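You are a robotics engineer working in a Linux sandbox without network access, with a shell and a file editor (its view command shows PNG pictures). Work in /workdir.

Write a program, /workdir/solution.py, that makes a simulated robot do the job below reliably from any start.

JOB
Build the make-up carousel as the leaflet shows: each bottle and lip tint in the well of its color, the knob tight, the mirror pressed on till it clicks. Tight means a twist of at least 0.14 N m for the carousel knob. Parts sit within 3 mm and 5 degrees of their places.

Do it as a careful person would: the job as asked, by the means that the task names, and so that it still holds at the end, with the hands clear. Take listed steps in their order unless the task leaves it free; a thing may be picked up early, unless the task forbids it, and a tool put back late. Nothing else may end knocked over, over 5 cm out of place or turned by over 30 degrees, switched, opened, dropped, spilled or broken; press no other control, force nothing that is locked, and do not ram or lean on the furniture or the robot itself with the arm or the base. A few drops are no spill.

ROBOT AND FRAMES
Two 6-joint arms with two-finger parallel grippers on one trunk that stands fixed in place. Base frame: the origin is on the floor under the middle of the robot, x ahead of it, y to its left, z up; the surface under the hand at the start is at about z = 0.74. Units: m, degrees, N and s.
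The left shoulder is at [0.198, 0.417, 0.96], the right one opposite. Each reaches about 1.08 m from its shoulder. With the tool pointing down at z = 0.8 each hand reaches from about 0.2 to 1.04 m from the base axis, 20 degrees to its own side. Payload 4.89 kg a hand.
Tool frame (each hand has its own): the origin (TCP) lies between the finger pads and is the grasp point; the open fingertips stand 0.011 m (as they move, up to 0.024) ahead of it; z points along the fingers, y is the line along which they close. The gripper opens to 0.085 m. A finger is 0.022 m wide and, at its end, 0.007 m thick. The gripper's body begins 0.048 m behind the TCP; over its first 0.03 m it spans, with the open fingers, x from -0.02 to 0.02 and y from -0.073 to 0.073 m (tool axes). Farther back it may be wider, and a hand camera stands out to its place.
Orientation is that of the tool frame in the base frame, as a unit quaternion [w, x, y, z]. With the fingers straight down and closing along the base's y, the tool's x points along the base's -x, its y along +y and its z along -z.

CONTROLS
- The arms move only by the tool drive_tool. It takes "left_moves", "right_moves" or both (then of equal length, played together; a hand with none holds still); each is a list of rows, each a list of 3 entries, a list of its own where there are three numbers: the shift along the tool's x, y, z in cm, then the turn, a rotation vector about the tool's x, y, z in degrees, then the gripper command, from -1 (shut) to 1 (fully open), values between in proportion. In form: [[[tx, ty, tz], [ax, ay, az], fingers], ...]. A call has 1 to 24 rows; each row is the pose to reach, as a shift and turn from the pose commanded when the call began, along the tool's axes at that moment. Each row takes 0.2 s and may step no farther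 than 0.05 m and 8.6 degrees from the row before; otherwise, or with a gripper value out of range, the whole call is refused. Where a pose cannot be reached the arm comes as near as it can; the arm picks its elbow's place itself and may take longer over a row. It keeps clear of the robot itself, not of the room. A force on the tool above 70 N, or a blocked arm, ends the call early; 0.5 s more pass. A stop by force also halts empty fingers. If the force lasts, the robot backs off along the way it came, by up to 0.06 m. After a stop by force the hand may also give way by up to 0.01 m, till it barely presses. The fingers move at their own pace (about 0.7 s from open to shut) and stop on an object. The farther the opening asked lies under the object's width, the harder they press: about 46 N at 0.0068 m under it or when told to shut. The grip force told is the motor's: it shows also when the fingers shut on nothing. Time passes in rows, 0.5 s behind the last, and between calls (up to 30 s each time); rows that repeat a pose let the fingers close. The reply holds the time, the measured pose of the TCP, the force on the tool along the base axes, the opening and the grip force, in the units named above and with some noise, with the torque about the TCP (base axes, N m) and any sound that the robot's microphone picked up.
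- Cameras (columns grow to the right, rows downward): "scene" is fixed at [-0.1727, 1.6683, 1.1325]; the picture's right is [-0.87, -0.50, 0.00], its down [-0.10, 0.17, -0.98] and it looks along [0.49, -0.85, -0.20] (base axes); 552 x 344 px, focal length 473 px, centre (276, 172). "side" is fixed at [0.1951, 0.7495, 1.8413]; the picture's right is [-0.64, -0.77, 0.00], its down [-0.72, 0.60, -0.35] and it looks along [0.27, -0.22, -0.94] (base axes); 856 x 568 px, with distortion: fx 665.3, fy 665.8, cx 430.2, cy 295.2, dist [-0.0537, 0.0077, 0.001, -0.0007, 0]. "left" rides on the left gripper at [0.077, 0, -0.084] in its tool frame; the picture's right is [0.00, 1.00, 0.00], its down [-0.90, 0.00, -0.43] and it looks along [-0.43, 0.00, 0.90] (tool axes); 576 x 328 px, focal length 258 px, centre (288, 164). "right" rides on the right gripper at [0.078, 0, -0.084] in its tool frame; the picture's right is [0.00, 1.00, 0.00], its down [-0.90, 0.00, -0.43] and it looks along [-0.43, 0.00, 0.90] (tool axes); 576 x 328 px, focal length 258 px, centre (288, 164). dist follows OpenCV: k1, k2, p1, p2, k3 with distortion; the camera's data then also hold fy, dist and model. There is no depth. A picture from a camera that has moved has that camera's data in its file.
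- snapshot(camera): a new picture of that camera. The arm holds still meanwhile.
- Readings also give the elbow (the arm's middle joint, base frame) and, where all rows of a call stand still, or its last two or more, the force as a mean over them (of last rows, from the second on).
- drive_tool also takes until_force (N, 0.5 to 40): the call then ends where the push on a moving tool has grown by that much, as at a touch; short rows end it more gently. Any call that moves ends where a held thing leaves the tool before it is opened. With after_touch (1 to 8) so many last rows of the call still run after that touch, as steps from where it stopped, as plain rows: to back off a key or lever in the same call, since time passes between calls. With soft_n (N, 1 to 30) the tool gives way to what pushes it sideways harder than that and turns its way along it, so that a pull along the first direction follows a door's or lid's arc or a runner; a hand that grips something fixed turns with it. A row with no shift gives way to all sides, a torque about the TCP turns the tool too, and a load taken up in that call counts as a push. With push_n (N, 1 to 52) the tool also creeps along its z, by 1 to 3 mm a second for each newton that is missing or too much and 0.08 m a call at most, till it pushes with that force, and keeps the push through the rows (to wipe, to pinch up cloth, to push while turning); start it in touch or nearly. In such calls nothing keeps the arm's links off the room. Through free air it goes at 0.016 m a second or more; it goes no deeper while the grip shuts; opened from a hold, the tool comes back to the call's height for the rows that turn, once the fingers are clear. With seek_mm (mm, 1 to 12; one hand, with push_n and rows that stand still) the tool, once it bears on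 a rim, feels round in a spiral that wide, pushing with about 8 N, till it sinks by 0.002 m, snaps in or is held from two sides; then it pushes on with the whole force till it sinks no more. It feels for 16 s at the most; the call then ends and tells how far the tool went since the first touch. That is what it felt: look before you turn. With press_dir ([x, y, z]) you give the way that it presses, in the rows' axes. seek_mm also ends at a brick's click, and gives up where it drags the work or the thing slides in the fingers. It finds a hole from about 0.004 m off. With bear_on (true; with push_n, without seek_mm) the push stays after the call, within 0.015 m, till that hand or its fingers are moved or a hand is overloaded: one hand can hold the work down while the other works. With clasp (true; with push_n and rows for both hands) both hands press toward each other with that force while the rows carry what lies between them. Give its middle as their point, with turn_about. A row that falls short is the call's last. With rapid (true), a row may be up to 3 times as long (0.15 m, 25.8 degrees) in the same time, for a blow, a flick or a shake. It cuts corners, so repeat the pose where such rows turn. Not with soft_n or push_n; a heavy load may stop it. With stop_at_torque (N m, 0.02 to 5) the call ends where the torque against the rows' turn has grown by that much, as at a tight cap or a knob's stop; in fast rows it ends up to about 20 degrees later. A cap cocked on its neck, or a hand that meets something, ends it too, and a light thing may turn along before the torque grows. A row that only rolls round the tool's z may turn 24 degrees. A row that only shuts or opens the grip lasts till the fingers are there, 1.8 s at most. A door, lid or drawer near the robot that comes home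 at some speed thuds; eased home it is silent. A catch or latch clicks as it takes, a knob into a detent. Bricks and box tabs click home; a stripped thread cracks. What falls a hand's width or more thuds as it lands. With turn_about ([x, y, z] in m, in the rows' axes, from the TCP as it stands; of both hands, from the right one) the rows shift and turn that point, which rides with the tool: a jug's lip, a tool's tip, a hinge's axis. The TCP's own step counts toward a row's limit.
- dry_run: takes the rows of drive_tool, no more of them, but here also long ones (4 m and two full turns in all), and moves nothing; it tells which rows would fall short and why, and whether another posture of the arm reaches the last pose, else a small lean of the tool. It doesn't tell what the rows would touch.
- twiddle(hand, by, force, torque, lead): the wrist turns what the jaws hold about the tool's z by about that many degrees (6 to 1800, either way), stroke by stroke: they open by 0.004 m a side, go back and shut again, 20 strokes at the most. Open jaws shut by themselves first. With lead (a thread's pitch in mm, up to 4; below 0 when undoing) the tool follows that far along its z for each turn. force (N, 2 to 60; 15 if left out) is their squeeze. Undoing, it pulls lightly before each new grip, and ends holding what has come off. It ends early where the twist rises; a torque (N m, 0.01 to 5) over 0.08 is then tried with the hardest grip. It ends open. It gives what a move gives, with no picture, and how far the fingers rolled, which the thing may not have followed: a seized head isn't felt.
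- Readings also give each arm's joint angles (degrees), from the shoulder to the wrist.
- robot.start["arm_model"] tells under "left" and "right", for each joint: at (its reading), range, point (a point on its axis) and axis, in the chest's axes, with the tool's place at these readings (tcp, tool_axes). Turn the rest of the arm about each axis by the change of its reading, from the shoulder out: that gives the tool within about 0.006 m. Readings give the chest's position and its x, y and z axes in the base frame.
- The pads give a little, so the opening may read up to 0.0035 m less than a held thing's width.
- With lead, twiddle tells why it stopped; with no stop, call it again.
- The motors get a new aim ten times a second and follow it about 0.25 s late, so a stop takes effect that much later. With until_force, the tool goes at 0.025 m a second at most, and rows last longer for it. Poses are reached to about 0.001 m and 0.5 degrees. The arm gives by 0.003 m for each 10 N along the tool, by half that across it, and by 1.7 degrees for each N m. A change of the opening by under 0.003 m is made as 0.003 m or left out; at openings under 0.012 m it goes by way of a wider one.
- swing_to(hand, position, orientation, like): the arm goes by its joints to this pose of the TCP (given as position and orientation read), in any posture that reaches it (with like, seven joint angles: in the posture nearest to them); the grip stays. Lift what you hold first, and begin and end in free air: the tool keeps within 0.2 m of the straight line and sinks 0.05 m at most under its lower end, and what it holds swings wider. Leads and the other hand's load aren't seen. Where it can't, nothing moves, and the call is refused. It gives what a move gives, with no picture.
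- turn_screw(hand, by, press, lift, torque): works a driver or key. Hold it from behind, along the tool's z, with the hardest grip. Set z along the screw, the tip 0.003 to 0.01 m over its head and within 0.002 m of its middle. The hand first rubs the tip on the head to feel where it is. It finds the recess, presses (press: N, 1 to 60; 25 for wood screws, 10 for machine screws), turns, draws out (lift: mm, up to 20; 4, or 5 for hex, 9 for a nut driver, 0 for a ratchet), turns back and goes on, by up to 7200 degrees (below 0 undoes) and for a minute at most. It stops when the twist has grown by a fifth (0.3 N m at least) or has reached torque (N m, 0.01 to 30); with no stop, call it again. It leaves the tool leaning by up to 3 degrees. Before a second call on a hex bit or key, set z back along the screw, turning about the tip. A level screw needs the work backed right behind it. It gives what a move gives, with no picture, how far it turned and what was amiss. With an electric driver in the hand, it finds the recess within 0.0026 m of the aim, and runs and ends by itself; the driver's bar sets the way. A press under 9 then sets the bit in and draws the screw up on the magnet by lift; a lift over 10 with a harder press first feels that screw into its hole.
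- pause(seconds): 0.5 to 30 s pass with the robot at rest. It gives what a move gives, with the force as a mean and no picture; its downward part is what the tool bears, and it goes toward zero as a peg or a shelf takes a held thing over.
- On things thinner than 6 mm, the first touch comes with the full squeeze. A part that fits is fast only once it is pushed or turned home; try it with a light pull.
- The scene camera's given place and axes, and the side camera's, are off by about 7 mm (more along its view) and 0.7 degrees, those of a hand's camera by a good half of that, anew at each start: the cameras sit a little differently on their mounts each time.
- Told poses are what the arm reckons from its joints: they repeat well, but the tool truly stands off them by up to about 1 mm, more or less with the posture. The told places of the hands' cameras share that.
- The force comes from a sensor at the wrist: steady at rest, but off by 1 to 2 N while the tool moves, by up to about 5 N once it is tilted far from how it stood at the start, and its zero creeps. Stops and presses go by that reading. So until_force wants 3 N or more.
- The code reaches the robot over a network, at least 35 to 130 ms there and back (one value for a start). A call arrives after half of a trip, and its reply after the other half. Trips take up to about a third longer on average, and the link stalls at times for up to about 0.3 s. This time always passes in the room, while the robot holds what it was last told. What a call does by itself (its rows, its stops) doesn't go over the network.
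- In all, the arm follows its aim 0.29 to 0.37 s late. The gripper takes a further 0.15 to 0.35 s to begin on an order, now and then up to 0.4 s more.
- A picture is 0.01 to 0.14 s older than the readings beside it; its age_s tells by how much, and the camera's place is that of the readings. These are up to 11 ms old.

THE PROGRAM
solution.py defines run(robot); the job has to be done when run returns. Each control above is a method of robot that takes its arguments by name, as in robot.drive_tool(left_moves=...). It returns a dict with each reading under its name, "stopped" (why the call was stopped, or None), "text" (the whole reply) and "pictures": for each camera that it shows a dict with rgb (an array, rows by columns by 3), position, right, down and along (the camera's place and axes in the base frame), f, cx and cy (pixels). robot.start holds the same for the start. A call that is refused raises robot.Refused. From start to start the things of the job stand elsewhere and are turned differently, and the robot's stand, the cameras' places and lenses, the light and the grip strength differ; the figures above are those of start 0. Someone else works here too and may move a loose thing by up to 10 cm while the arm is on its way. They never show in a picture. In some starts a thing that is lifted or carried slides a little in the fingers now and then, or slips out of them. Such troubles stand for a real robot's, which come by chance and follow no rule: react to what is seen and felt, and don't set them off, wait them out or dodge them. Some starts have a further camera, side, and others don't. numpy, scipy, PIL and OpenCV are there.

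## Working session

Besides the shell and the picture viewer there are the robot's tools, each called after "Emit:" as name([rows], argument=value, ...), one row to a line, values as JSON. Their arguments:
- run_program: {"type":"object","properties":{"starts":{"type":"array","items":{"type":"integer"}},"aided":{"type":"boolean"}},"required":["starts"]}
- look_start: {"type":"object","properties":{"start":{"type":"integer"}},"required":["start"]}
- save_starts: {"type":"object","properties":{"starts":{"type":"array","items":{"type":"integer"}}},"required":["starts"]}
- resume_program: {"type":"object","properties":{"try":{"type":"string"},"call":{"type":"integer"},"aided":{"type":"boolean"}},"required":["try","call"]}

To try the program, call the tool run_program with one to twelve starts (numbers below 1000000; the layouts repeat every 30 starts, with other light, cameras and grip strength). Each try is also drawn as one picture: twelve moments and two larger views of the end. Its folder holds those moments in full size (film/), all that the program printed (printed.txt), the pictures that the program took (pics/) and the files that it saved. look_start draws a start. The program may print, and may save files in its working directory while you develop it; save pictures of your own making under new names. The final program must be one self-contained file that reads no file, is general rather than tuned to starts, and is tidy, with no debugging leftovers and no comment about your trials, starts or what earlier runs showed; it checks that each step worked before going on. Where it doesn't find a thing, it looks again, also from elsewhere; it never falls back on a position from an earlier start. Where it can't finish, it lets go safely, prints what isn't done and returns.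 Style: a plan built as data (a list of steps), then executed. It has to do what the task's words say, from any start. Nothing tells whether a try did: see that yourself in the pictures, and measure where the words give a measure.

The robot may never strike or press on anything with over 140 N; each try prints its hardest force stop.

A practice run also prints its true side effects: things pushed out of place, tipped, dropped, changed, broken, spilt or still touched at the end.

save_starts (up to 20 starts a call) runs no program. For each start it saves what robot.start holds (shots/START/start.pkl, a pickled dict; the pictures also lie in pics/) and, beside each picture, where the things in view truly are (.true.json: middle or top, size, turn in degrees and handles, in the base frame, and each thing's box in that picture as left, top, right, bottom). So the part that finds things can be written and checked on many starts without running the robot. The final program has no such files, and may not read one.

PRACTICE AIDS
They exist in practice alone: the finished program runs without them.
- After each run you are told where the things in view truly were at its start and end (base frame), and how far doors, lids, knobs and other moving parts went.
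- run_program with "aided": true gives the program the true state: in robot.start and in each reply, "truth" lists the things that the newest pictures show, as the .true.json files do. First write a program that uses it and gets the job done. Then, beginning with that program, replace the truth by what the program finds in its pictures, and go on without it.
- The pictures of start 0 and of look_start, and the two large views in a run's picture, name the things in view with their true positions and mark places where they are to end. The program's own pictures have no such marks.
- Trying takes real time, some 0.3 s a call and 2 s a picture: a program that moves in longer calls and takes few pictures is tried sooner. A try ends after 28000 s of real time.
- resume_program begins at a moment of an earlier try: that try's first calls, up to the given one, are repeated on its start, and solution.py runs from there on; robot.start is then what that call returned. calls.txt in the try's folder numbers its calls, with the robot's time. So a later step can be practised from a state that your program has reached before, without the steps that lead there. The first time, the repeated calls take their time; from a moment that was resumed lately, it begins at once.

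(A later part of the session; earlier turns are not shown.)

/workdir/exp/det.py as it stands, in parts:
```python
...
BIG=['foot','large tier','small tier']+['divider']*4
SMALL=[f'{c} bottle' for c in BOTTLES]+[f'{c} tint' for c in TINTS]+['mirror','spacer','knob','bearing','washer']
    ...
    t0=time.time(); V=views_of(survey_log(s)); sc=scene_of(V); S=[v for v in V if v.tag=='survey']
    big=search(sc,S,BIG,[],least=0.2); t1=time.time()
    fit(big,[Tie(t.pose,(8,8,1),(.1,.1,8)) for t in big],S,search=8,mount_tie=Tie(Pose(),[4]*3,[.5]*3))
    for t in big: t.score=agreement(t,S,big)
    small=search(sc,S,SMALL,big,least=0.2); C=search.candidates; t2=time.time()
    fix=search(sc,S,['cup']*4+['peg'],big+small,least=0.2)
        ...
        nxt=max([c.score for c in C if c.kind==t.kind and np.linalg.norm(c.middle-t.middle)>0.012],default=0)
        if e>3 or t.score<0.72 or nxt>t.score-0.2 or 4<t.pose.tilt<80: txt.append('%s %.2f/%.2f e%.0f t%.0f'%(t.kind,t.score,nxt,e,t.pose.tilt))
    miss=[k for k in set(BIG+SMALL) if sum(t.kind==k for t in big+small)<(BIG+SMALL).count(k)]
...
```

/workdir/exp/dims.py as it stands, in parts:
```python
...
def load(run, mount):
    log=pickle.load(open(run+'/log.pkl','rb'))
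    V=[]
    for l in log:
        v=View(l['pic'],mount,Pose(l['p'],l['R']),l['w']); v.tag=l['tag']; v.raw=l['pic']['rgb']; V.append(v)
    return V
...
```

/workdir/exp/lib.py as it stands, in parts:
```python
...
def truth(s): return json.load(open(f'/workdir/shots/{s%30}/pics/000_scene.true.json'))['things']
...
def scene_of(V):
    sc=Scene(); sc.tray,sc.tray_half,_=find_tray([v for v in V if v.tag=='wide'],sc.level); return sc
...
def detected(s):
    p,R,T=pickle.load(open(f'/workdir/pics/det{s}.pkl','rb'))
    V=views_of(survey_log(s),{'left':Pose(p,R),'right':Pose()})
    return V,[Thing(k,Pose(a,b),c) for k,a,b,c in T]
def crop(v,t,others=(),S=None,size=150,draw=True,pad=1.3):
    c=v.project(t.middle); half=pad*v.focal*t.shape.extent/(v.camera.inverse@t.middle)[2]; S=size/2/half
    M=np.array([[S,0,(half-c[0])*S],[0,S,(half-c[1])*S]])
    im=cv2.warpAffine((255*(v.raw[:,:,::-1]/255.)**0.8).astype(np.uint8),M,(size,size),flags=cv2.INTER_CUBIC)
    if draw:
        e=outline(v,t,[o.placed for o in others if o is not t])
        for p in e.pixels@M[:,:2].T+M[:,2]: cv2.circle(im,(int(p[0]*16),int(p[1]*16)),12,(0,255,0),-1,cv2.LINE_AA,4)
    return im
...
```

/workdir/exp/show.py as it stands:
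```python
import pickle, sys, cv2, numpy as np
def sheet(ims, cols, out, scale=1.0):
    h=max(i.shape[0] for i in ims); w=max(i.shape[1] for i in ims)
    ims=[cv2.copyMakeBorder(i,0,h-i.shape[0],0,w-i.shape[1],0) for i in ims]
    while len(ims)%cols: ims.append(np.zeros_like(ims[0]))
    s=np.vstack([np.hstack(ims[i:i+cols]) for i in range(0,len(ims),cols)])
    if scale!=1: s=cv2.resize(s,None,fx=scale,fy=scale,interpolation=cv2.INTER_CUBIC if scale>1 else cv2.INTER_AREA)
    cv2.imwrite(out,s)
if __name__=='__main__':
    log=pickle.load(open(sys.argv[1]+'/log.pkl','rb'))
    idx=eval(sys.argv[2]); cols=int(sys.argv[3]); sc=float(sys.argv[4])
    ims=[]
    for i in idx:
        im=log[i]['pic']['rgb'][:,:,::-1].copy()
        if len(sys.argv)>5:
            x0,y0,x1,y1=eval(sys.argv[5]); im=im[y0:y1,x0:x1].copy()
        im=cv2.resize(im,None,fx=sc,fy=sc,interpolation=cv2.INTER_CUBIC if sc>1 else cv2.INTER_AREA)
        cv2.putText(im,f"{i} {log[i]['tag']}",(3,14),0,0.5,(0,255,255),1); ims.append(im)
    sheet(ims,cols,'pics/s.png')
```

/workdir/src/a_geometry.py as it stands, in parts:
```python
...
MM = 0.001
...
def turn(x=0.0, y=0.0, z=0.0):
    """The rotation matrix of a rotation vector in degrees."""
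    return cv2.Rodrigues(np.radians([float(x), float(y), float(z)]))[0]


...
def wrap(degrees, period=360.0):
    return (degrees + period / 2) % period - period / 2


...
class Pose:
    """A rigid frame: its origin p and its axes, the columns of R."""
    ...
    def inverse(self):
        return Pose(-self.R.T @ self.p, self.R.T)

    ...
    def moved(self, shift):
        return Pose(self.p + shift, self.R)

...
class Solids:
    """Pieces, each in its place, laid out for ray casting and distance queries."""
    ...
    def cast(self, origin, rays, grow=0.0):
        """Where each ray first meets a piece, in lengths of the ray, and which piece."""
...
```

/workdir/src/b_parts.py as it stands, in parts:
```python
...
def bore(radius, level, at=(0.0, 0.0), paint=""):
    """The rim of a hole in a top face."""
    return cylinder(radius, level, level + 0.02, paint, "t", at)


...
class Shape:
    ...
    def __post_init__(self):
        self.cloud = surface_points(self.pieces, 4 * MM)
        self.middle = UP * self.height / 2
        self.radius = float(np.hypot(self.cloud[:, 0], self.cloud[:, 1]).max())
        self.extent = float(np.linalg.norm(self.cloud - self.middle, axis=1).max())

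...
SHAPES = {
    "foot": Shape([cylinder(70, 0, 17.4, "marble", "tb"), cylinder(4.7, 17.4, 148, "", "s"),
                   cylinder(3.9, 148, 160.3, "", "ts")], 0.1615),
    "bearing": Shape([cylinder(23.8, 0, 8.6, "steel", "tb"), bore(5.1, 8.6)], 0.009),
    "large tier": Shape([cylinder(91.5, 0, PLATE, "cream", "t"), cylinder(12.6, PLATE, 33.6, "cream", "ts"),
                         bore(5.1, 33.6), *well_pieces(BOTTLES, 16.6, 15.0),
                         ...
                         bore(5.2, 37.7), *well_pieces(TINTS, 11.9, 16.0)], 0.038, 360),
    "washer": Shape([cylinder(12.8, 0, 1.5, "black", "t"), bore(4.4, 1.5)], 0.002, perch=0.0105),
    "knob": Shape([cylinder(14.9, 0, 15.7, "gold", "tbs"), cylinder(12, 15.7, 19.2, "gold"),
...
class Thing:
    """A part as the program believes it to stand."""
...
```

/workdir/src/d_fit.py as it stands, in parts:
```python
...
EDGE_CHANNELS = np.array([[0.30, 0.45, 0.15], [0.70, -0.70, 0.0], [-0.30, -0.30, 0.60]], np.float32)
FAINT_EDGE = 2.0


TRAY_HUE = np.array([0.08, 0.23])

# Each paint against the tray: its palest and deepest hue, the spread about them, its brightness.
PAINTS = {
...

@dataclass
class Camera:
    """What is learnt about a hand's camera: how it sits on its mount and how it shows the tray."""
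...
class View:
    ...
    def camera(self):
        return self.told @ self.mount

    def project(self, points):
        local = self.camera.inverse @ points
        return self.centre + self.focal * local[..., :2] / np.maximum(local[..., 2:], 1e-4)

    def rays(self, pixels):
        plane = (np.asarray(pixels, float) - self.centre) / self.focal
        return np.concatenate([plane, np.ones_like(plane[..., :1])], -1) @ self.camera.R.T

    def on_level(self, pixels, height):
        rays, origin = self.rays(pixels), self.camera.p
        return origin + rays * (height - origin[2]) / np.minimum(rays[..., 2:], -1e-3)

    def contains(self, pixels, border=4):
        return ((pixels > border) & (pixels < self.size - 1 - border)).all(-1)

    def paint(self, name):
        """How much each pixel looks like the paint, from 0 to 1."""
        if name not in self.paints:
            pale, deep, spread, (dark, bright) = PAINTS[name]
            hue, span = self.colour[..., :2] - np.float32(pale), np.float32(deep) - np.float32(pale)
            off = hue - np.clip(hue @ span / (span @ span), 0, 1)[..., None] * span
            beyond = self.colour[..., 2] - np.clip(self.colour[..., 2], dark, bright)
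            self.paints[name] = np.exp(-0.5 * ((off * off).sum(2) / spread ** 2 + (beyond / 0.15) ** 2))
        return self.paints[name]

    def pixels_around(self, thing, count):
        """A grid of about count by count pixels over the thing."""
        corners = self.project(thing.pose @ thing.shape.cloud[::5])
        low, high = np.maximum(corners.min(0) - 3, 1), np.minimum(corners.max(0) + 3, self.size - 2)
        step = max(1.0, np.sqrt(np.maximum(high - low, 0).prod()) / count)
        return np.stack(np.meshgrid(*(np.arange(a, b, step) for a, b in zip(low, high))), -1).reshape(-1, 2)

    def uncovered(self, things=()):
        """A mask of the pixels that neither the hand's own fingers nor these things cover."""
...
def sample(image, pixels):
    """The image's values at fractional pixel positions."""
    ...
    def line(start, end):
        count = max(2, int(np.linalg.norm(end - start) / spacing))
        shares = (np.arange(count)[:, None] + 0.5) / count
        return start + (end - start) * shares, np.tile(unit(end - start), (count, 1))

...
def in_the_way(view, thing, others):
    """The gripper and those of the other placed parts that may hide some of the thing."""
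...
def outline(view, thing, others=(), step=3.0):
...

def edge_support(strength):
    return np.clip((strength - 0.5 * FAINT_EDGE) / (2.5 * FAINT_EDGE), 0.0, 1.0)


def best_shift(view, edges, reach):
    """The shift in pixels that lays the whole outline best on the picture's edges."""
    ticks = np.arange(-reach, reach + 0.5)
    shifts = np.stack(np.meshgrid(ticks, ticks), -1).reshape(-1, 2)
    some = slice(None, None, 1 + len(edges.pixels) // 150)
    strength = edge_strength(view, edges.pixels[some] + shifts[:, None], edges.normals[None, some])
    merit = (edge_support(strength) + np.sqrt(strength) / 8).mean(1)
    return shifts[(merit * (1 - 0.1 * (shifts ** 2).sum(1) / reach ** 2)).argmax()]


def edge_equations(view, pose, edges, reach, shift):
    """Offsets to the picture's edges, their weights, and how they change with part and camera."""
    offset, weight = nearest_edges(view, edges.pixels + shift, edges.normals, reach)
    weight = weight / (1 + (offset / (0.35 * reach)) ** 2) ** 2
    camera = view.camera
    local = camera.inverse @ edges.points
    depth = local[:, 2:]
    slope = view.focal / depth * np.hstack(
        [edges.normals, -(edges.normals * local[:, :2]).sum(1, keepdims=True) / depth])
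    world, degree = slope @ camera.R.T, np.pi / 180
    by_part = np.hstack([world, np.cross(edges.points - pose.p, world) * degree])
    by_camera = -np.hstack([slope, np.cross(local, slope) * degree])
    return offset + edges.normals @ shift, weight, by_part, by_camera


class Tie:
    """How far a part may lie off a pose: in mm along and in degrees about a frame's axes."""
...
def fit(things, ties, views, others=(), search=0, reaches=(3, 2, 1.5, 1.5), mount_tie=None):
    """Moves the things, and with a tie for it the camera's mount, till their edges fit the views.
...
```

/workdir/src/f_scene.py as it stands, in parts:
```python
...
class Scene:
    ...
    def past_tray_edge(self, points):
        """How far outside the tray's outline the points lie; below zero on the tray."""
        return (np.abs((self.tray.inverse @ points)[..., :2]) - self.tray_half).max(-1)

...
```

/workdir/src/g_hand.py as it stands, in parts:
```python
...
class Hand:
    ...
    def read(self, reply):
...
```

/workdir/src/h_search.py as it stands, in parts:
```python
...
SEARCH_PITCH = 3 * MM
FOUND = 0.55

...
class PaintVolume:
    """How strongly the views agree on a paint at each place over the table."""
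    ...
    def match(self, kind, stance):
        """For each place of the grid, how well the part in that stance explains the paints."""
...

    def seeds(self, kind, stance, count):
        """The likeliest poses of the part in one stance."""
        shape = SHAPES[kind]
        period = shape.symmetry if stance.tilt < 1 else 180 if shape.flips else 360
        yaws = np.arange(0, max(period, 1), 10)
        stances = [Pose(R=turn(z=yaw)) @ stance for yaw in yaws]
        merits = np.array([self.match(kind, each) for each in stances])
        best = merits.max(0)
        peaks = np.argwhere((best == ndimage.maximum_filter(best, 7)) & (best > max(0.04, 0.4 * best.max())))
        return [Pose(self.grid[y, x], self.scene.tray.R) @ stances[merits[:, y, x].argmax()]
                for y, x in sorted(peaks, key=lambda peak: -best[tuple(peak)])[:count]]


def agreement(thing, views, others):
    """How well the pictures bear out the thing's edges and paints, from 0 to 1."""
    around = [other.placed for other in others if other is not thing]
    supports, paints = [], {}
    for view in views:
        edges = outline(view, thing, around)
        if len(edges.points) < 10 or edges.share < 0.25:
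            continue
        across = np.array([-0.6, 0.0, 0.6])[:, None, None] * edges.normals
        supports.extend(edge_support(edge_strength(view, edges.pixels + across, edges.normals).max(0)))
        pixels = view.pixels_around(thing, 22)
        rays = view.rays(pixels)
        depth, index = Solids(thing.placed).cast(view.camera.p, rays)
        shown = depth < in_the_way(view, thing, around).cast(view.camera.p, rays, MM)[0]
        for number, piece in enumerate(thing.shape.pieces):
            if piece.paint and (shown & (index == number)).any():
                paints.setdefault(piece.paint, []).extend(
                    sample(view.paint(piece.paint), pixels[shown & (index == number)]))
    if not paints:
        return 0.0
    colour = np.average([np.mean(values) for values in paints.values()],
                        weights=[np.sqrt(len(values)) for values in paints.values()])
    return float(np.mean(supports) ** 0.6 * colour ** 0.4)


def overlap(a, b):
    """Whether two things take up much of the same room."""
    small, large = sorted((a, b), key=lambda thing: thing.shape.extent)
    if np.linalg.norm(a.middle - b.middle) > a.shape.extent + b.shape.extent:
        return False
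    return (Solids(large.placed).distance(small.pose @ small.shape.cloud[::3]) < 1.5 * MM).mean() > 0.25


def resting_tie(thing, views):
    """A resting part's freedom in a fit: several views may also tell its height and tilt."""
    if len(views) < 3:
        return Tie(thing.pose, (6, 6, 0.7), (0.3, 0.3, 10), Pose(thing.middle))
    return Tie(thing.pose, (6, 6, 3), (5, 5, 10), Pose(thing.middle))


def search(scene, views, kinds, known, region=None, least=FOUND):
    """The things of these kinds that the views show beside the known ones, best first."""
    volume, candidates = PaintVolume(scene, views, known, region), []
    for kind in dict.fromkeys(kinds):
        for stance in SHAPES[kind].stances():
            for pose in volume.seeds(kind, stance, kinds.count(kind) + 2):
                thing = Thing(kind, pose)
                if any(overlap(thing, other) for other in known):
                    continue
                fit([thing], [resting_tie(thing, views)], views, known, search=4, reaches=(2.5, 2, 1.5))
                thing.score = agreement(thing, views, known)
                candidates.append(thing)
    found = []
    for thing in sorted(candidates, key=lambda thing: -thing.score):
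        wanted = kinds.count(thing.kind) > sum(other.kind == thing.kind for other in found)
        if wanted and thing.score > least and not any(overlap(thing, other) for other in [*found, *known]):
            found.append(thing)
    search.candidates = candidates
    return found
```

View /workdir/pics/s.png

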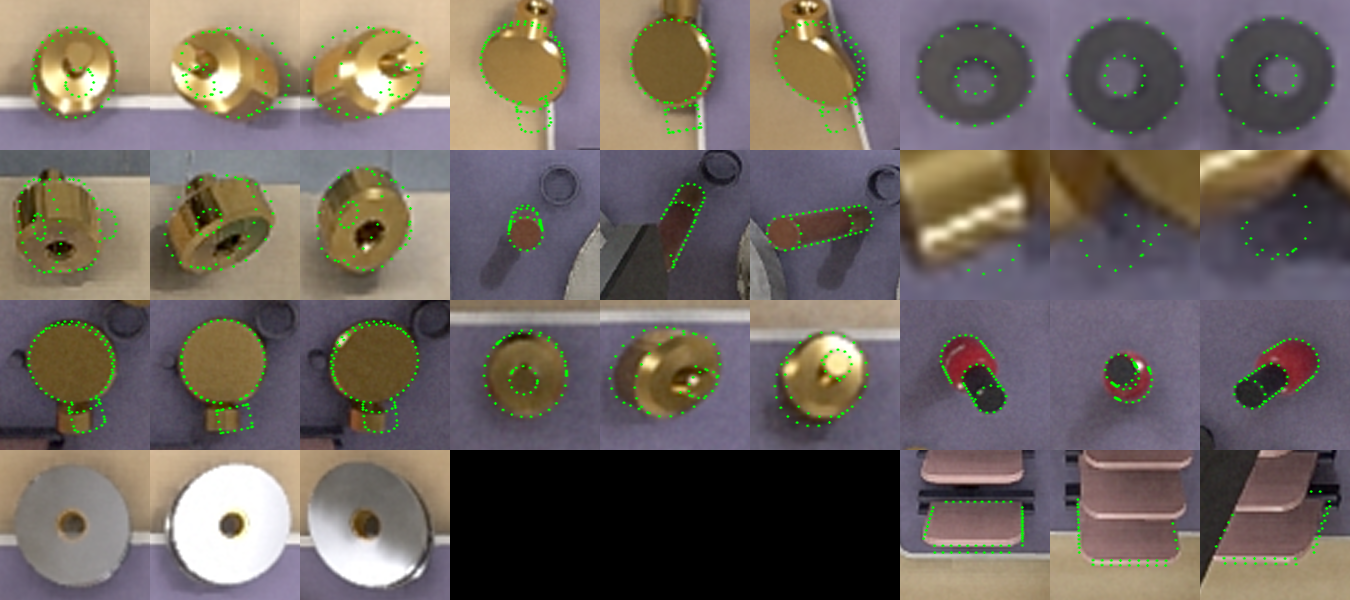

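```bash
cd /workdir && python3 - <<'EOF'
s=open('src/d_fit.py').read()
s=s.replace('''    def pixels_around(''','''    @functools.cached_property
    def edge_maps(self):
        """Thinned and blurred edges, one map for each direction, stacked below one another."""
        gx, gy = (cv2.Sobel(self.channels, -1, *order, ksize=3, scale=0.125) for order in ((1, 0), (0, 1)))
        xx, xy, yy = (gx * gx).sum(2), (gx * gy).sum(2), (gy * gy).sum(2)
        angle = 0.5 * np.arctan2(2 * xy, xx - yy)
        strength = np.sqrt(np.hypot(2 * xy, xx - yy))
        here = np.stack(np.meshgrid(*(np.arange(n, dtype=np.float32) for n in self.size)), -1)
        across = np.dstack([np.cos(angle), np.sin(angle)])
        beside = [cv2.remap(strength, here + side * across, None, cv2.INTER_LINEAR) for side in (-1, 1)]
        crest = (strength >= np.maximum(*beside)) * np.clip((strength - 0.4 * FAINT_EDGE) / (1.6 * FAINT_EDGE), 0, 1)
        off = [np.abs(wrap(np.degrees(angle) - 180 * k / DIRECTIONS, 180)) for k in range(DIRECTIONS)]
        maps = np.vstack([crest * np.clip((30 - each) / 15, 0, 1) for each in off]).astype(np.float32)
        return np.minimum(cv2.GaussianBlur(maps, (0, 0), 0.9) * 2.6, 1.0)

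    def edge_support(self, pixels, normals):
        """How well an edge of the right direction passes through each pixel, from 0 to 1."""
        direction = np.round(np.arctan2(normals[..., 1], normals[..., 0]) * DIRECTIONS / np.pi) % DIRECTIONS
        return sample(self.edge_maps, pixels + direction[..., None] * [0, self.size[1]])

    def pixels_around(''')
s=s.replace('FAINT_EDGE = 2.0\n','FAINT_EDGE = 2.0\nDIRECTIONS = 12\n')
i=s.index('def edge_support(strength)'); j=s.index('def edge_equations')
s=s[:i]+'''def best_shift(view, edges, reach):
    """The shift in pixels that lays the whole outline best on the picture's edges."""
    ticks = np.arange(-reach, reach + 0.5)
    shifts = np.stack(np.meshgrid(ticks, ticks), -1).reshape(-1, 2)
    merit = view.edge_support(edges.pixels + shifts[:, None], edges.normals).mean(1)
    return shifts[(merit * (1 - 0.1 * (shifts ** 2).sum(1) / reach ** 2)).argmax()]


'''+s[j:]
open('src/d_fit.py','w').write(s)
s=open('src/h_search.py').read()
i=s.index('    def seeds('); j=s.index('def overlap')
s=s[:i]+'''    def seeds(self, kind, stance, count):
        """The likeliest places of the part in one stance, each with its poses for all turns."""
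        shape = SHAPES[kind]
        period = shape.symmetry if stance.tilt < 1 else 180 if shape.flips else 360
        stances = [Pose(R=turn(z=yaw)) @ stance for yaw in np.arange(0, max(period, 1), 10)]
        merits = np.array([self.match(kind, each) for each in stances])
        best = merits.max(0)
        peaks = np.argwhere((best == ndimage.maximum_filter(best, 7)) & (best > max(0.03, 0.4 * best.max())))
        for y, x in sorted(peaks, key=lambda peak: -best[tuple(peak)])[:count]:
            top, left = max(0, y - 4), max(0, x - 4)
            near = merits[:, top:y + 5, left:x + 5]
            spots = [np.unravel_index(each.argmax(), each.shape) for each in near]
            order = np.argsort(-near.max((1, 2)))[:36 if shape.shiny else 4]
            yield [Pose(self.grid[top + spots[k][0], left + spots[k][1]], self.scene.tray.R) @ stances[k]
                   for k in order]


def agreement(thing, views, others, shifts=np.zeros((1, 3))):
    """How well the pictures bear out the thing's edges and paints, from 0 to 1, for each shift."""
    around = [other.placed for other in others if other is not thing]
    solids, pieces = Solids(thing.placed), thing.shape.pieces
    supports, paints, spills = [], {}, [np.zeros((len(shifts), 1))]
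    for view in views:
        edges = outline(view, thing, around, 3.0 if len(shifts) == 1 else 4.5)
        if len(edges.points) < 8 or edges.share < 0.25:
            continue
        moves = (view.project(thing.middle + shifts) - view.project(thing.middle))[:, None]
        supports.append(view.edge_support(edges.pixels + moves, edges.normals))
        inner = view.pixels_around(thing, 12)
        pixels = np.vstack([inner, edges.pixels + 2.5 * edges.normals, edges.pixels - 2.5 * edges.normals])
        depth, index = solids.cast(view.camera.p, view.rays(pixels))
        shown = depth < in_the_way(view, thing, around).cast(view.camera.p, view.rays(pixels), MM)[0]
        hit, count = np.isfinite(depth)[len(inner):], len(edges.pixels)
        spilt = ~hit & np.roll(hit, count)
        names = np.array([piece.paint for piece in pieces])[index]
        for name in set(names[shown]) - {""}:
            paints.setdefault(name, []).append(sample(view.paint(name), pixels[shown & (names == name)] + moves))
            beside = pixels[len(inner):][spilt & (np.roll(names[len(inner):], count) == name)]
            spills.append(sample(view.paint(name), beside + moves))
    if not paints:
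        return np.zeros(len(shifts))
    paints = [np.hstack(values) for values in paints.values()]
    colour = np.average([values.mean(1) for values in paints], 0, [values.shape[1] ** 0.5 for values in paints])
    colour = np.minimum(colour / 0.7, 1.0) * (1 - 0.6 * np.hstack(spills).mean(1))
    return np.hstack(supports).mean(1) ** 0.7 * colour ** 0.5


def shift_grid(reach, pitch, heights):
    ticks = np.arange(-reach, reach + pitch / 2, pitch)
    return np.stack(np.meshgrid(ticks, ticks, heights), -1).reshape(-1, 3) * MM


def best_of(kind, poses, views, others, shifts):
    """The thing that fits the views best, starting from each of the poses and shifts."""
    trials = []
    for pose in poses:
        scores = agreement(Thing(kind, pose), views, others, shifts)
        trials.append(Thing(kind, pose.moved(shifts[scores.argmax()]), scores.max()))
    trials = sorted(trials, key=lambda thing: -thing.score)[:3]
    for thing in trials:
        if thing.score > 0.25:
            fit([thing], [resting_tie(thing, views)], views, others, reaches=(2.5, 2, 2, 1.5))
            thing.score = agreement(thing, views, others)[0]
    return max(trials, key=lambda thing: thing.score)


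'''+s[j:]
i=s.index('    volume, candidates = PaintVolume'); j=s.index('    found = []')
s=s[:i]+'''    volume, candidates = PaintVolume(scene, views, known, region), []
    shifts = shift_grid(7.5, 1.5, (-8, -4, 0, 4, 8) if len(views) > 2 else (0,))
    for kind in dict.fromkeys(kinds):
        wanted = kinds.count(kind)
        for stance in SHAPES[kind].stances():
            for poses in volume.seeds(kind, stance, wanted + 2):
                if sum(thing.kind == kind and thing.score > SURE for thing in candidates) >= wanted:
                    break
                if not any(overlap(Thing(kind, poses[0]), other) for other in known):
                    candidates.append(best_of(kind, poses, views, known, shifts))
'''+s[j:]
s=s.replace('FOUND = 0.55','FOUND, SURE = 0.5, 0.75')
open('src/h_search.py','w').write(s)
s=open('src/b_parts.py').read()
s=s.replace('''        self.extent = float''','''        self.shiny = {piece.paint for piece in self.pieces} <= {"gold", "steel", ""}
        self.extent = float''')
s=s.replace('''bore(5.1, 8.6)], 0.009),''','''bore(5.1, 8.6)], 0.009, tilts=(0, 15)),''')
s=s.replace('''bore(4.4, 1.5)], 0.002, perch''','''bore(4.4, 1.5)], 0.002, perch''')
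open('src/b_parts.py','w').write(s)
s=open('exp/det.py').read()
s=s.replace("big=search(sc,S,BIG,[],least=0.2)","big=search(sc,S,BIG[:3],[],least=0.2)").replace("agreement(t,S,big)","agreement(t,S,big)[0]").replace("small=search(sc,S,SMALL,big,least=0.2)","big+=search(sc,S,BIG[3:],big,least=0.2); small=search(sc,S,SMALL,big,least=0.2)").replace("e>3 or t.score<0.72 or nxt>t.score-0.2 or 4<t.pose.tilt<80","e>5 or t.score<0.7 or nxt>t.score-0.2 or 5<t.pose.tilt<80")
open('exp/det.py','w').write(s)
EOF
export OMP_NUM_THREADS=1 OPENBLAS_NUM_THREADS=1; python3 exp/det.py "[0,25,2,4]" & python3 exp/det.py "[7,9,5,6]"; wait
```

```text
7 3+16+1s MISS [] divider 0.70/0.00 e2 t1; divider 0.60/0.00 e8 t0; pink tint 0.70/0.20 e1 t90; mirror 0.51/0.07 e0 t98; bearing 0.44/0.41 e518 t16; knob 0.41/0.32 e0 t1; cup 0.64/0.00 e0 t4; cup 0.57/0.00 e0 t2; cup 0.57/0.00 e0 t3; cup 0.55/0.00 e0 t3; peg 0.48/0.00 e0 t0
0 4+16+1s MISS [] large tier 0.69/0.00 e3 t1; divider 0.68/0.00 e3 t1; divider 0.68/0.00 e2 t0; divider 0.65/0.00 e2 t1; red bottle 0.74/0.55 e3 t0; washer 0.70/0.42 e0 t3; brown tint 0.67/0.22 e0 t1; knob 0.65/0.28 e0 t1; mirror 0.63/0.18 e0 t97; cup 0.67/0.00 e0 t3; cup 0.64/0.00 e0 t3; cup 0.63/0.00 e0 t4; cup 0.53/0.00 e0 t3; peg 0.50/0.00 e0 t3
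25 4+14+1s MISS [] divider 0.67/0.00 e3 t1; divider 0.65/0.00 e4 t1; knob 0.70/0.35 e0 t128; brown tint 0.69/0.27 e0 t0; mirror 0.68/0.25 e0 t96; cup 0.67/0.00 e0 t4; cup 0.64/0.00 e0 t1; cup 0.64/0.00 e0 t3; cup 0.60/0.00 e0 t4; peg 0.24/0.00 e0 t0
9 4+16+1s MISS [] divider 0.67/0.00 e1 t2; divider 0.64/0.00 e2 t1; red bottle 0.72/0.53 e2 t0; orange tint 0.66/0.24 e3 t90; knob 0.64/0.33 e0 t1; spacer 0.62/0.40 e3 t90; mirror 0.58/0.26 e0 t100; cup 0.69/0.00 e0 t4; cup 0.65/0.00 e0 t2; cup 0.64/0.00 e0 t2; cup 0.60/0.00 e0 t1; peg 0.31/0.00 e0 t0
2 4+15+0s MISS [] divider 0.73/0.00 e5 t3; divider 0.67/0.00 e3 t1; divider 0.66/0.00 e3 t0; divider 0.63/0.00 e3 t2; red bottle 0.66/0.54 e3 t0; knob 0.62/0.41 e0 t1; mirror 0.58/0.14 e0 t100; brown tint 0.22/0.27 e0 t90; cup 0.69/0.00 e0 t4; cup 0.54/0.00 e0 t3; peg 0.38/0.00 e0 t1; cup 0.28/0.00 e0 t1; cup 0.24/0.00 e0 t0
5 5+14+0s MISS [] divider 0.69/0.00 e4 t2; divider 0.69/0.00 e3 t2; divider 0.64/0.00 e3 t1; divider 0.63/0.00 e1 t0; red bottle 0.71/0.53 e2 t0; washer 0.68/0.17 e0 t4; knob 0.59/0.39 e0 t1; mirror 0.59/0.23 e0 t96; brown tint 0.57/0.21 e0 t1; spacer 0.35/0.21 e398 t90; cup 0.63/0.00 e0 t3; cup 0.55/0.00 e0 t3; cup 0.54/0.00 e0 t1; peg 0.53/0.00 e0 t3; cup 0.23/0.00 e0 t0
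6 4+12+1s MISS [] divider 0.69/0.00 e3 t2; divider 0.66/0.00 e3 t0; divider 0.63/0.00 e4 t3; washer 0.68/0.00 e0 t3; red bottle 0.66/0.50 e2 t0; mirror 0.61/0.15 e0 t99; orange tint 0.58/0.30 e1 t90; knob 0.39/0.37 e0 t126; brown tint 0.25/0.30 e0 t89; cup 0.60/0.00 e0 t2; cup 0.56/0.00 e0 t1; peg 0.32/0.00 e0 t0; cup 0.28/0.00 e0 t2; cup 0.27/0.00 e0 t1
4 4+14+1s MISS [] divider 0.69/0.00 e2 t2; divider 0.62/0.00 e4 t1; red bottle 0.68/0.52 e1 t0; spacer 0.67/0.41 e1 t1; purple tint 0.65/0.19 e2 t0; brown tint 0.54/0.19 e0 t0; mirror 0.48/0.00 e0 t98; knob 0.44/0.42 e0 t127; cup 0.62/0.00 e0 t3; cup 0.61/0.00 e0 t3; peg 0.56/0.00 e0 t1; cup 0.47/0.00 e0 t2; cup 0.34/0.00 e0 t0
```

```bash
cd /workdir && cat > exp/q.py <<'EOF'
from lib import *
ims=[]
def show(s,xy,paint,n=3,z=0.01):
    V,T=detected(s); sc=scene_of(V); S=[v for v in V if v.tag=='survey']
    t=Thing('knob',Pose(sc.tray@np.array([xy[0],xy[1],z-0.015]) if len(xy)==2 else np.array(xy)-[0,0,.015]))
    ok=sorted([v for v in S if v.contains(v.project(t.middle),12) and outline(v,t).share>0.6],key=lambda v:np.linalg.norm(v.camera.p-t.middle))[:n]
    for v in (ok*3)[:n]:
        ims.append(crop(v,t,draw=False,size=120,pad=1.8)); raw=v.raw; v.raw=np.dstack([v.paint(paint)*255]*3); ims.append(crop(v,t,draw=False,size=120,pad=1.8)); v.raw=raw
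        c=v.project(t.middle); print(s,paint,np.median(sample(v.colour,c+np.array([[0,0],[4,0],[-4,0],[0,4],[0,-4],[5,5],[-5,-5]])),0).round(2),end=' ')
    print()
tr=lambda s,n:[t for t in truth(s) if n in t['name']][0]['centre']
show(5,tr(5,'spacer'),'gold'); show(7,tr(7,'bearing'),'steel'); show(6,(0.208,-0.168),'gold'); show(4,(-0.1,-0.168),'gold'); show(2,(-0.143,-0.008),'brown',z=0.05); show(6,(-0.147,-0.012),'brown',z=0.05)
show(7,(0.178,-0.168),'gold'); show(16,tr(16,'bearing'),'steel') if 0 else show(4,(0.347,0.165),'gold')
sheet(ims,12,'pics/s.png')
EOF
python3 exp/q.py
```

```text
5 gold [ 0.15 -0.89 -0.16] 5 gold [ 0.14 -0.87 -0.15] 5 gold [-0.01 -0.47  0.53] 
7 steel [ 0.05 -0.45 -0.17] 7 steel [-0.06 -0.31  0.36] 7 steel [ 0.09 -0.51 -0.57] 
6 gold [ 0.09 -0.69  0.08] 6 gold [ 0.04 -0.53  0.37] 6 gold [ 0.08 -0.72  0.15] 
4 gold [ 0.17 -0.93 -0.02] 4 gold [ 0.17 -0.91 -0.13] 4 gold [ 0.21 -0.95 -0.1 ] 
2 brown [-0.01  0.   -0.12] 2 brown [ 0.09 -0.07 -0.26] 2 brown [ 0.   -0.01 -0.03] 
6 brown [ 0.01 -0.16 -0.18] 6 brown [ 0.02 -0.   -0.35] 6 brown [ 0.01 -0.   -0.2 ] 
7 gold [ 0.02 -0.64  0.3 ] 7 gold [ 0.06 -0.73  0.43] 7 gold [ 0.02 -0.69  0.51] 
4 gold [ 0.17 -1.01  0.48] 4 gold [ 0.25 -0.26  0.14] 4 gold [ 0.24 -0.26  0.2 ] 
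```

View /workdir/pics/s.png

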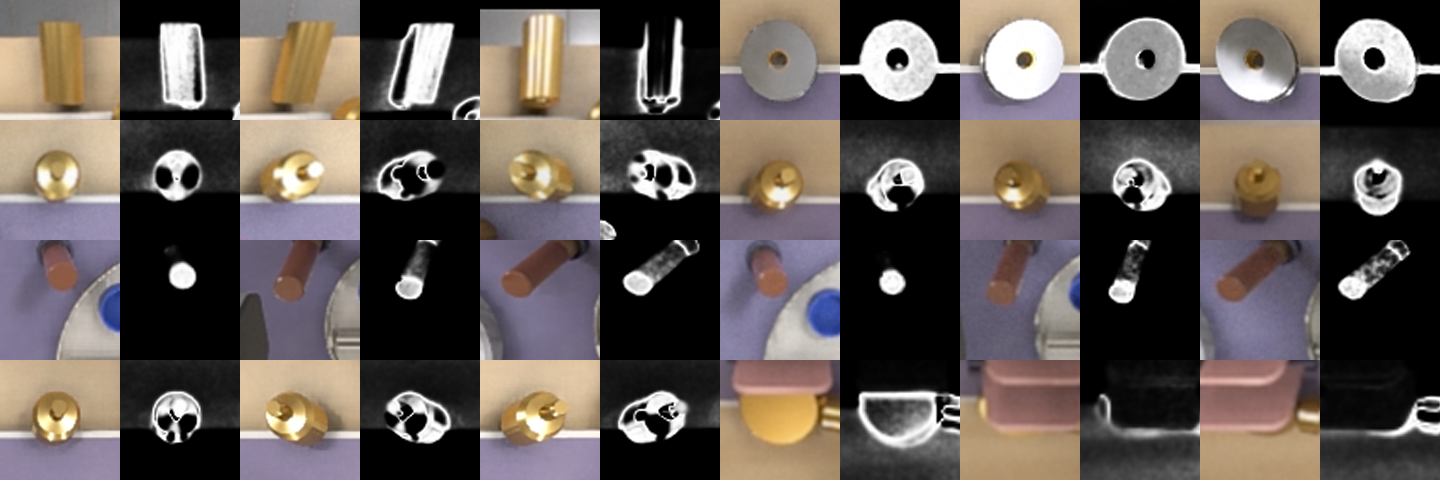

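```bash
cd /workdir && cat > exp/q.py <<'EOF'
from lib import *
from collections import defaultdict
D=defaultdict(list)
for s in (0,25,2,4,7,9,5,6):
    V,T=detected(s); sc=scene_of(V); T=[t for t in T if t.score>0.53]; S=Solids(*[t.placed for t in T])
    for v in V:
        if v.tag!='survey': continue
        px=np.stack(np.meshgrid(np.arange(2,574,2),np.arange(2,326,2)),-1).reshape(-1,2)
        px=px[sample(v.uncovered(),px)>0.99]; F=sample(v.colour,px)
        g=v.on_level(px,0.748); e=sc.past_tray_edge(g); loc=sc.tray.inverse@g
        D['wood'].append(F[(sample(v.uncovered(T),px)>.99)&(e>0.008)&(e<0.04)&(loc[:,1]<0.1)][::5])
        for t in T:
            if not (t.shape.shiny or 'tint' in t.kind or t.kind in('washer','cup','red bottle')): continue
            px=v.pixels_around(t,40)
            if len(px)<5: continue
            px=px[sample(v.uncovered([o for o in T if o is not t]),px)>0.99]; r=v.rays(px); F=sample(v.colour,px); S=Solids(t.placed)
            d0,i0=S.cast(v.camera.p,r,-1.2*MM if t.kind!='washer' else 0); d1,i1=S.cast(v.camera.p,r,1.2*MM)
            for k,p in enumerate(S.pieces):
                if p.paint: D[p.paint+('W' if t.kind=='washer' else '')].append(F[np.isfinite(d0)&(i0==k)&(i1==k)])
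D={k:np.vstack(v) for k,v in D.items()}
for k in ('brown','blackW','shade','steel','red'): print(k,len(D[k]),*[np.percentile(D[k][:,i],[5,25,50,75,95]).round(2) for i in range(3)])
cols={'gold':(0,200,0),'brown':(40,80,200),'wood':(255,200,120),'orange':(0,160,255)}
ims=[np.zeros((600,500,3),np.uint8) for _ in range(2)]
for a in np.arange(-2,2,.2):
    cv2.line(ims[0],(int(100+a*400),0),(int(100+a*400),600),(60,60,60)); cv2.line(ims[0],(0,int(-a*400)),(500,int(-a*400)),(60,60,60))
    cv2.line(ims[1],(int(300+a*200),0),(int(300+a*200),600),(60,60,60)); cv2.line(ims[1],(0,int(-a*400)),(500,int(-a*400)),(60,60,60))
for k,c in cols.items():
    for f in D[k][np.random.choice(len(D[k]),9000 if k=='gold' else 2500)]:
        cv2.circle(ims[0],(int(100+f[0]*400),int(-f[1]*400)),0,c,-1); cv2.circle(ims[1],(int(300+f[2]*200),int(-f[1]*400)),0,c,-1)
sheet(ims,2,'pics/s.png')
EOF
python3 exp/q.py
```

```text
brown 8049 [0.27 0.37 0.41 0.44 0.47] [-0.57 -0.46 -0.41 -0.33 -0.21] [-0.91 -0.74 -0.58 -0.41 -0.23]
blackW 11348 [-0.07 -0.06 -0.04 -0.02 -0.  ] [-0.21 -0.17 -0.14 -0.09 -0.04] [-0.97 -0.77 -0.67 -0.58 -0.41]
shade 7213 [-0.04 -0.02 -0.01  0.01  0.07] [-0.08 -0.04 -0.02  0.02  0.07] [-1.46 -0.96 -0.62 -0.42 -0.26]
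steel 30486 [-0.09 -0.07 -0.05 -0.04 -0.01] [-0.36 -0.32 -0.28 -0.23 -0.18] [-0.5  -0.27 -0.2   0.03  0.44]
red 13583 [0.47 0.81 1.01 1.15 1.28] [-0.26 -0.14 -0.05  0.03  0.09] [-0.89 -0.65 -0.49 -0.34 -0.07]
```

View /workdir/pics/s.png

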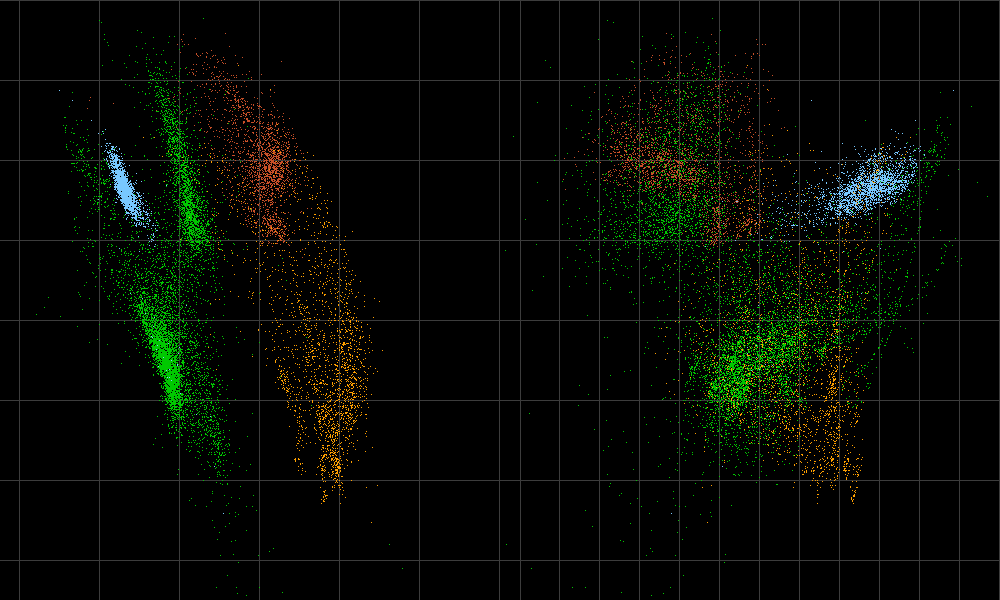

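```bash
cd /workdir && python3 - <<'EOF'
s=open('src/d_fit.py').read()
i=s.index('# Each paint against'); j=s.index('@dataclass\nclass Camera')
s=s[:i]+'''# Each paint against the tray, in logarithms: the corners of its patch of hues (red and blue
# over green), the spread about that patch, and its range of brightness.
PAINTS = {
    "tray": ([(0.0, -0.04), (0.0, 0.02)], 0.04, (-0.9, 0.4)),
    "wood": ([(0.02, -0.37), (0.11, -0.56)], 0.035, (-0.4, 0.7)),
    "shade": ([(0.0, -0.12), (0.0, 0.04)], 0.05, (-1.6, -0.4)),
    "marble": ([(-0.06, -0.20), (-0.05, -0.27)], 0.04, (0.15, 1.2)),
    "cream": ([(-0.03, -0.29), (0.01, -0.37)], 0.04, (-0.2, 0.9)),
    "steel": ([(-0.08, -0.20), (-0.04, -0.34)], 0.04, (-0.6, 1.2)),
    "black": ([(-0.03, -0.08), (-0.04, -0.30)], 0.07, (-2.5, -0.55)),
    "rose": ([(0.19, -0.21), (0.27, -0.25)], 0.05, (-0.7, 0.7)),
    "gold": ([(0.17, -0.3), (0.26, -0.6), (0.32, -1.2), (0.2, -1.1), (0.0, -0.7), (-0.04, -0.48), (0.14, -0.5)],
             0.035, (-1.1, 1.0)),
    "red": ([(0.85, -0.2), (1.9, -0.2), (1.9, 0.05), (0.95, 0.0)], 0.09, (-1.6, -0.1)),
    "teal": ([(-0.50, -0.18), (-2.00, -0.24)], 0.12, (-1.4, 0.4)),
    "yellow": ([(0.14, -1.00), (0.13, -2.30)], 0.09, (-0.8, 0.5)),
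    "blue": ([(-0.17, 0.30), (-0.55, 0.80)], 0.11, (-1.5, 0.3)),
    "pink": ([(0.45, 0.00), (0.78, 0.10)], 0.08, (-0.6, 0.7)),
    "orange": ([(0.55, -0.75), (0.70, -1.40)], 0.11, (-0.8, 0.5)),
    "purple": ([(0.38, 0.35), (0.70, 0.85)], 0.11, (-1.4, 0.4)),
    "brown": ([(0.33, -0.27), (0.47, -0.38), (0.52, -0.6), (0.36, -0.55)], 0.04, (-1.7, -0.2)),
}


@functools.cache
def hue_chart(name):
    """How much each hue, in hundredths from -2.5 on, looks like the paint."""
    corners, spread, _ = PAINTS[name]
    outside = np.ones((500, 500), np.uint8)
    cv2.fillPoly(outside, [np.round((np.array(corners) + 2.5) * 100).astype(np.int32)], 0)
    return np.exp(-0.5 * (cv2.distanceTransform(outside, cv2.DIST_L2, 5) / (100 * spread)) ** 2)


'''+s[j:]
i=s.index('            pale, deep, spread'); j=s.index('        return self.paints[name]')
s=s[:i]+'''            hue = cv2.remap(hue_chart(name), (self.colour[..., :2] + 2.5) * 100, None, cv2.INTER_LINEAR)
            beyond = self.colour[..., 2] - np.clip(self.colour[..., 2], *PAINTS[name][2])
            self.paints[name] = hue * np.exp(-0.5 * (beyond / 0.15) ** 2)
            if name == "gold":
                self.paints[name] *= 1 - self.paint("wood")
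'''+s[j:]
open('src/d_fit.py','w').write(s)
EOF
export OMP_NUM_THREADS=1 OPENBLAS_NUM_THREADS=1; sed -i 's/e>5 or t.score<0.7 or/e>5 or t.score<0.6 and t not in fix or/' exp/det.py; python3 exp/det.py "[2,4,10,12,13,15]" & python3 exp/det.py "[7,5,6,8,16,17]"; wait
```

```text
7 3+15+1s MISS [] divider 0.60/0.00 e8 t0; bearing 0.79/0.43 e1 t17; mirror 0.58/0.25 e0 t98; knob 0.47/0.35 e0 t1
2 4+16+1s MISS [] divider 0.73/0.00 e5 t3; red bottle 0.67/0.52 e3 t0
4 4+15+1s MISS [] red bottle 0.70/0.51 e1 t0; knob 0.47/0.44 e0 t2
5 4+17+1s MISS [] 
10 3+17+1s MISS [] divider 0.73/0.00 e6 t2; bearing 0.76/0.45 e3 t16
6 5+17+1s MISS [] knob 0.54/0.37 e0 t4
12 5+16+1s MISS ['pink tint'] foot 0.79/0.00 e5 t0; small tier 0.71/0.00 e6 t0; divider 0.72/0.00 e10 t1; divider 0.65/0.00 e8 t1; divider 0.63/0.00 e9 t3; divider 0.61/0.00 e8 t1; red bottle 0.57/0.49 e2 t1; orange tint 0.26/0.28 e117 t92
8 4+16+0s MISS [] large tier 0.80/0.00 e5 t0; foot 0.80/0.00 e5 t1; small tier 0.76/0.00 e6 t1; divider 0.76/0.00 e6 t2; divider 0.71/0.00 e6 t1; divider 0.64/0.00 e6 t0; divider 0.58/0.00 e13 t0; teal bottle 0.86/0.00 e5 t1; bearing 0.85/0.00 e6 t1; purple tint 0.81/0.00 e6 t0; pink tint 0.81/0.00 e6 t0; blue bottle 0.81/0.00 e5 t0; yellow bottle 0.74/0.36 e7 t0; red bottle 0.74/0.36 e6 t0; orange tint 0.73/0.24 e6 t0; spacer 0.63/0.39 e7 t89; washer 0.53/0.32 e0 t2
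13 3+16+1s MISS [] bearing 0.76/0.43 e1 t7; red bottle 0.70/0.56 e1 t1; knob 0.49/0.48 e0 t1
16 3+19+0s MISS [] large tier 0.75/0.00 e7 t0; foot 0.77/0.00 e8 t0; small tier 0.70/0.00 e8 t1; divider 0.71/0.00 e7 t2; divider 0.69/0.00 e8 t2; divider 0.69/0.00 e8 t0; divider 0.57/0.00 e6 t1; pink tint 0.79/0.00 e7 t0; teal bottle 0.77/0.00 e6 t0; purple tint 0.76/0.00 e6 t1; blue bottle 0.74/0.48 e6 t1; yellow bottle 0.71/0.24 e7 t1; bearing 0.71/0.31 e6 t12; spacer 0.71/0.36 e7 t0; red bottle 0.63/0.48 e7 t0; orange tint 0.60/0.25 e7 t0; knob 0.47/0.43 e0 t2
15 3+15+0s MISS [] divider 0.71/0.00 e5 t1; divider 0.68/0.00 e5 t1; divider 0.65/0.00 e5 t2; divider 0.40/0.00 e33 t87; red bottle 0.69/0.57 e4 t0; mirror 0.54/0.24 e0 t98
17 3+15+1s MISS [] bearing 0.75/0.35 e4 t18; cup 0.61/0.00 e0 t5
```

```bash
cd /workdir && python3 - <<'EOF'
s=open('exp/det.py').read()
s=s.replace("fit(big,[Tie(t.pose,(8,8,1),(.1,.1,8)) for t in big],S,search=8,mount_tie=Tie(Pose(),[4]*3,[.5]*3))","""fit(big,[Tie(t.pose,(8,8,1),(.1,.1,8)) for t in big],S,search=8,reaches=(2,),mount_tie=Tie(Pose(),[4]*3,[.5]*3))
    S=[v for v in V if v.tag!='wide' and v.cam=='left']
    fit(big,[Tie(t.pose,(8,8,1),(.1,.1,8)) for t in big],S,search=14,mount_tie=Tie(Pose(),[4]*3,[.5]*3))""").replace("e>5 or","e>2.5 or")
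open('exp/det.py','w').write(s)
EOF
export OMP_NUM_THREADS=1 OPENBLAS_NUM_THREADS=1; python3 exp/det.py "[12,15,4,13]" & python3 exp/det.py "[7,6,8,16]"; wait
cat > exp/q.py <<'EOF'
from lib import *
m=pickle.load(open('pics/mount2.pkl','rb')); print(type(m), m if not isinstance(m,dict) else m.keys())
L=pickle.load(open('runs/006_start1/log.pkl','rb')); print([(i,l['tag']) for i,l in enumerate(L) if i==0 or L[i-1]['tag']!=l['tag']], set(l['cam'] for l in L))
EOF
python3 exp/q.py; grep -n "knob\|mirror\|washer" exp/d3.py | cut -c1-250
```

```text
7 4+25+1s MISS [] divider 0.50/0.00 e4 t1; bearing 0.79/0.38 e1 t17; mirror 0.57/0.20 e0 t99; knob 0.45/0.30 e0 t2
12 5+26+1s MISS [] divider 0.74/0.00 e4 t0; divider 0.66/0.00 e4 t1; divider 0.63/0.00 e4 t1; divider 0.49/0.00 e1 t1; yellow bottle 0.74/0.51 e3 t0; red bottle 0.58/0.51 e1 t1; orange tint 0.23/0.28 e114 t90; pink tint 0.21/0.28 e200 t90
6 4+25+1s MISS [] divider 0.73/0.00 e4 t1; divider 0.49/0.00 e5 t0; mirror 0.57/0.22 e0 t96; knob 0.43/0.35 e0 t128
15 3+25+1s MISS [] divider 0.65/0.00 e4 t2; divider 0.58/0.00 e6 t1; red bottle 0.70/0.58 e1 t0; mirror 0.53/0.18 e0 t97
4 4+25+1s MISS [] divider 0.53/0.00 e5 t1; red bottle 0.66/0.51 e1 t0; knob 0.47/0.45 e0 t2; purple tint 0.22/0.24 e318 t90; cup 0.56/0.00 e0 t6
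8 4+26+1s MISS [] divider 0.76/0.00 e6 t1; mirror 0.59/0.31 e0 t98; washer 0.32/0.21 e0 t0
16 4+26+1s MISS [] divider 0.70/0.00 e3 t3; divider 0.59/0.00 e2 t1; bearing 0.72/0.35 e2 t12; red bottle 0.67/0.48 e1 t1; brown tint 0.58/0.24 e0 t0; knob 0.48/0.44 e0 t0
13 4+31+1s MISS [] divider 0.53/0.00 e3 t1; red bottle 0.69/0.56 e1 t1; bearing 0.44/0.33 e458 t14; knob 0.44/0.25 e0 t1
<class 'tuple'> (array([0.00226256, 0.00027494, 0.0044045 ]), array([[ 9.99995690e-01,  2.92511901e-03, -2.53837044e-04],
       [-2.92722396e-03,  9.99957595e-01, -8.73149079e-03],
       [ 2.28285630e-04,  8.73219619e-03,  9.99961848e-01]]))
[(0, 'large'), (3, 'post'), (11, 'foot'), (19, 'small'), (27, 'mirror'), (36, 'divider'), (45, 'washer'), (54, 'spacer'), (63, 'pink'), (72, 'knob'), (80, 'bearing'), (88, 'blue')] {'left'}
35:wa=px('washer',P(.2,-.08,-.015),32,{0:(153,40),1:(388,42),2:(680,78),3:(883,128),4:(1000,88)})
36:kn=px('knob',P(-.058,-.18,-.005),45,{1:(350,76),2:(593,72),3:(845,64),4:(1086,108)})
37:mi=px('mirror',P(.28,.045,-.01),70,{0:(132,98),1:(369,108),2:(624,122),4:(1058,118)})
38:so=px('mirror',P(.28,.045,-.01),70,{0:(60,28),4:(1022,182)})
40:I+=[dict(name='washer',views=vs('washer'),pose=Pose([*wa[:2],0.748]),make=lambda R,h,r,H,t:[cylinder(R,t,h,'','tb'),cylinder(r,h,H,'','tb')],dims=dict(R=10,t=wa[2]*1000-748-4.5,h=wa[2]*1000-748-3,r=4,H=wa[2]*1000-748),sig=Z),
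41: dict(name='knob',views=vs('knob'),pose=Pose([*kn[:2],0.748]),make=lambda R,h,r2,h2,r,H:[cylinder(R,0,h,'','tbs'),cylinder(r2,h,h2,'','t'),cylinder(r,h2,H,'','ts')],dims=dict(R=15,h=15,r2=12,h2=18,r=4.3,H=kn[2]*1000-748),sig=Z),
42: dict(name='mirror',views=vs('mirror'),pose=Pose(mi-[0,0,0.003],turn_onto([1,0,0],unit(so-mi+[0,0,0.003]))@np.eye(3)),make=lambda R,t,r,a,b,hole:[cylinder(R,-t,t,'','tb'),cylinder(r,a,b,'','tbs',axes=turn(y=90)),cylinder(hole,b,b+.01,'','t',axes=t
```

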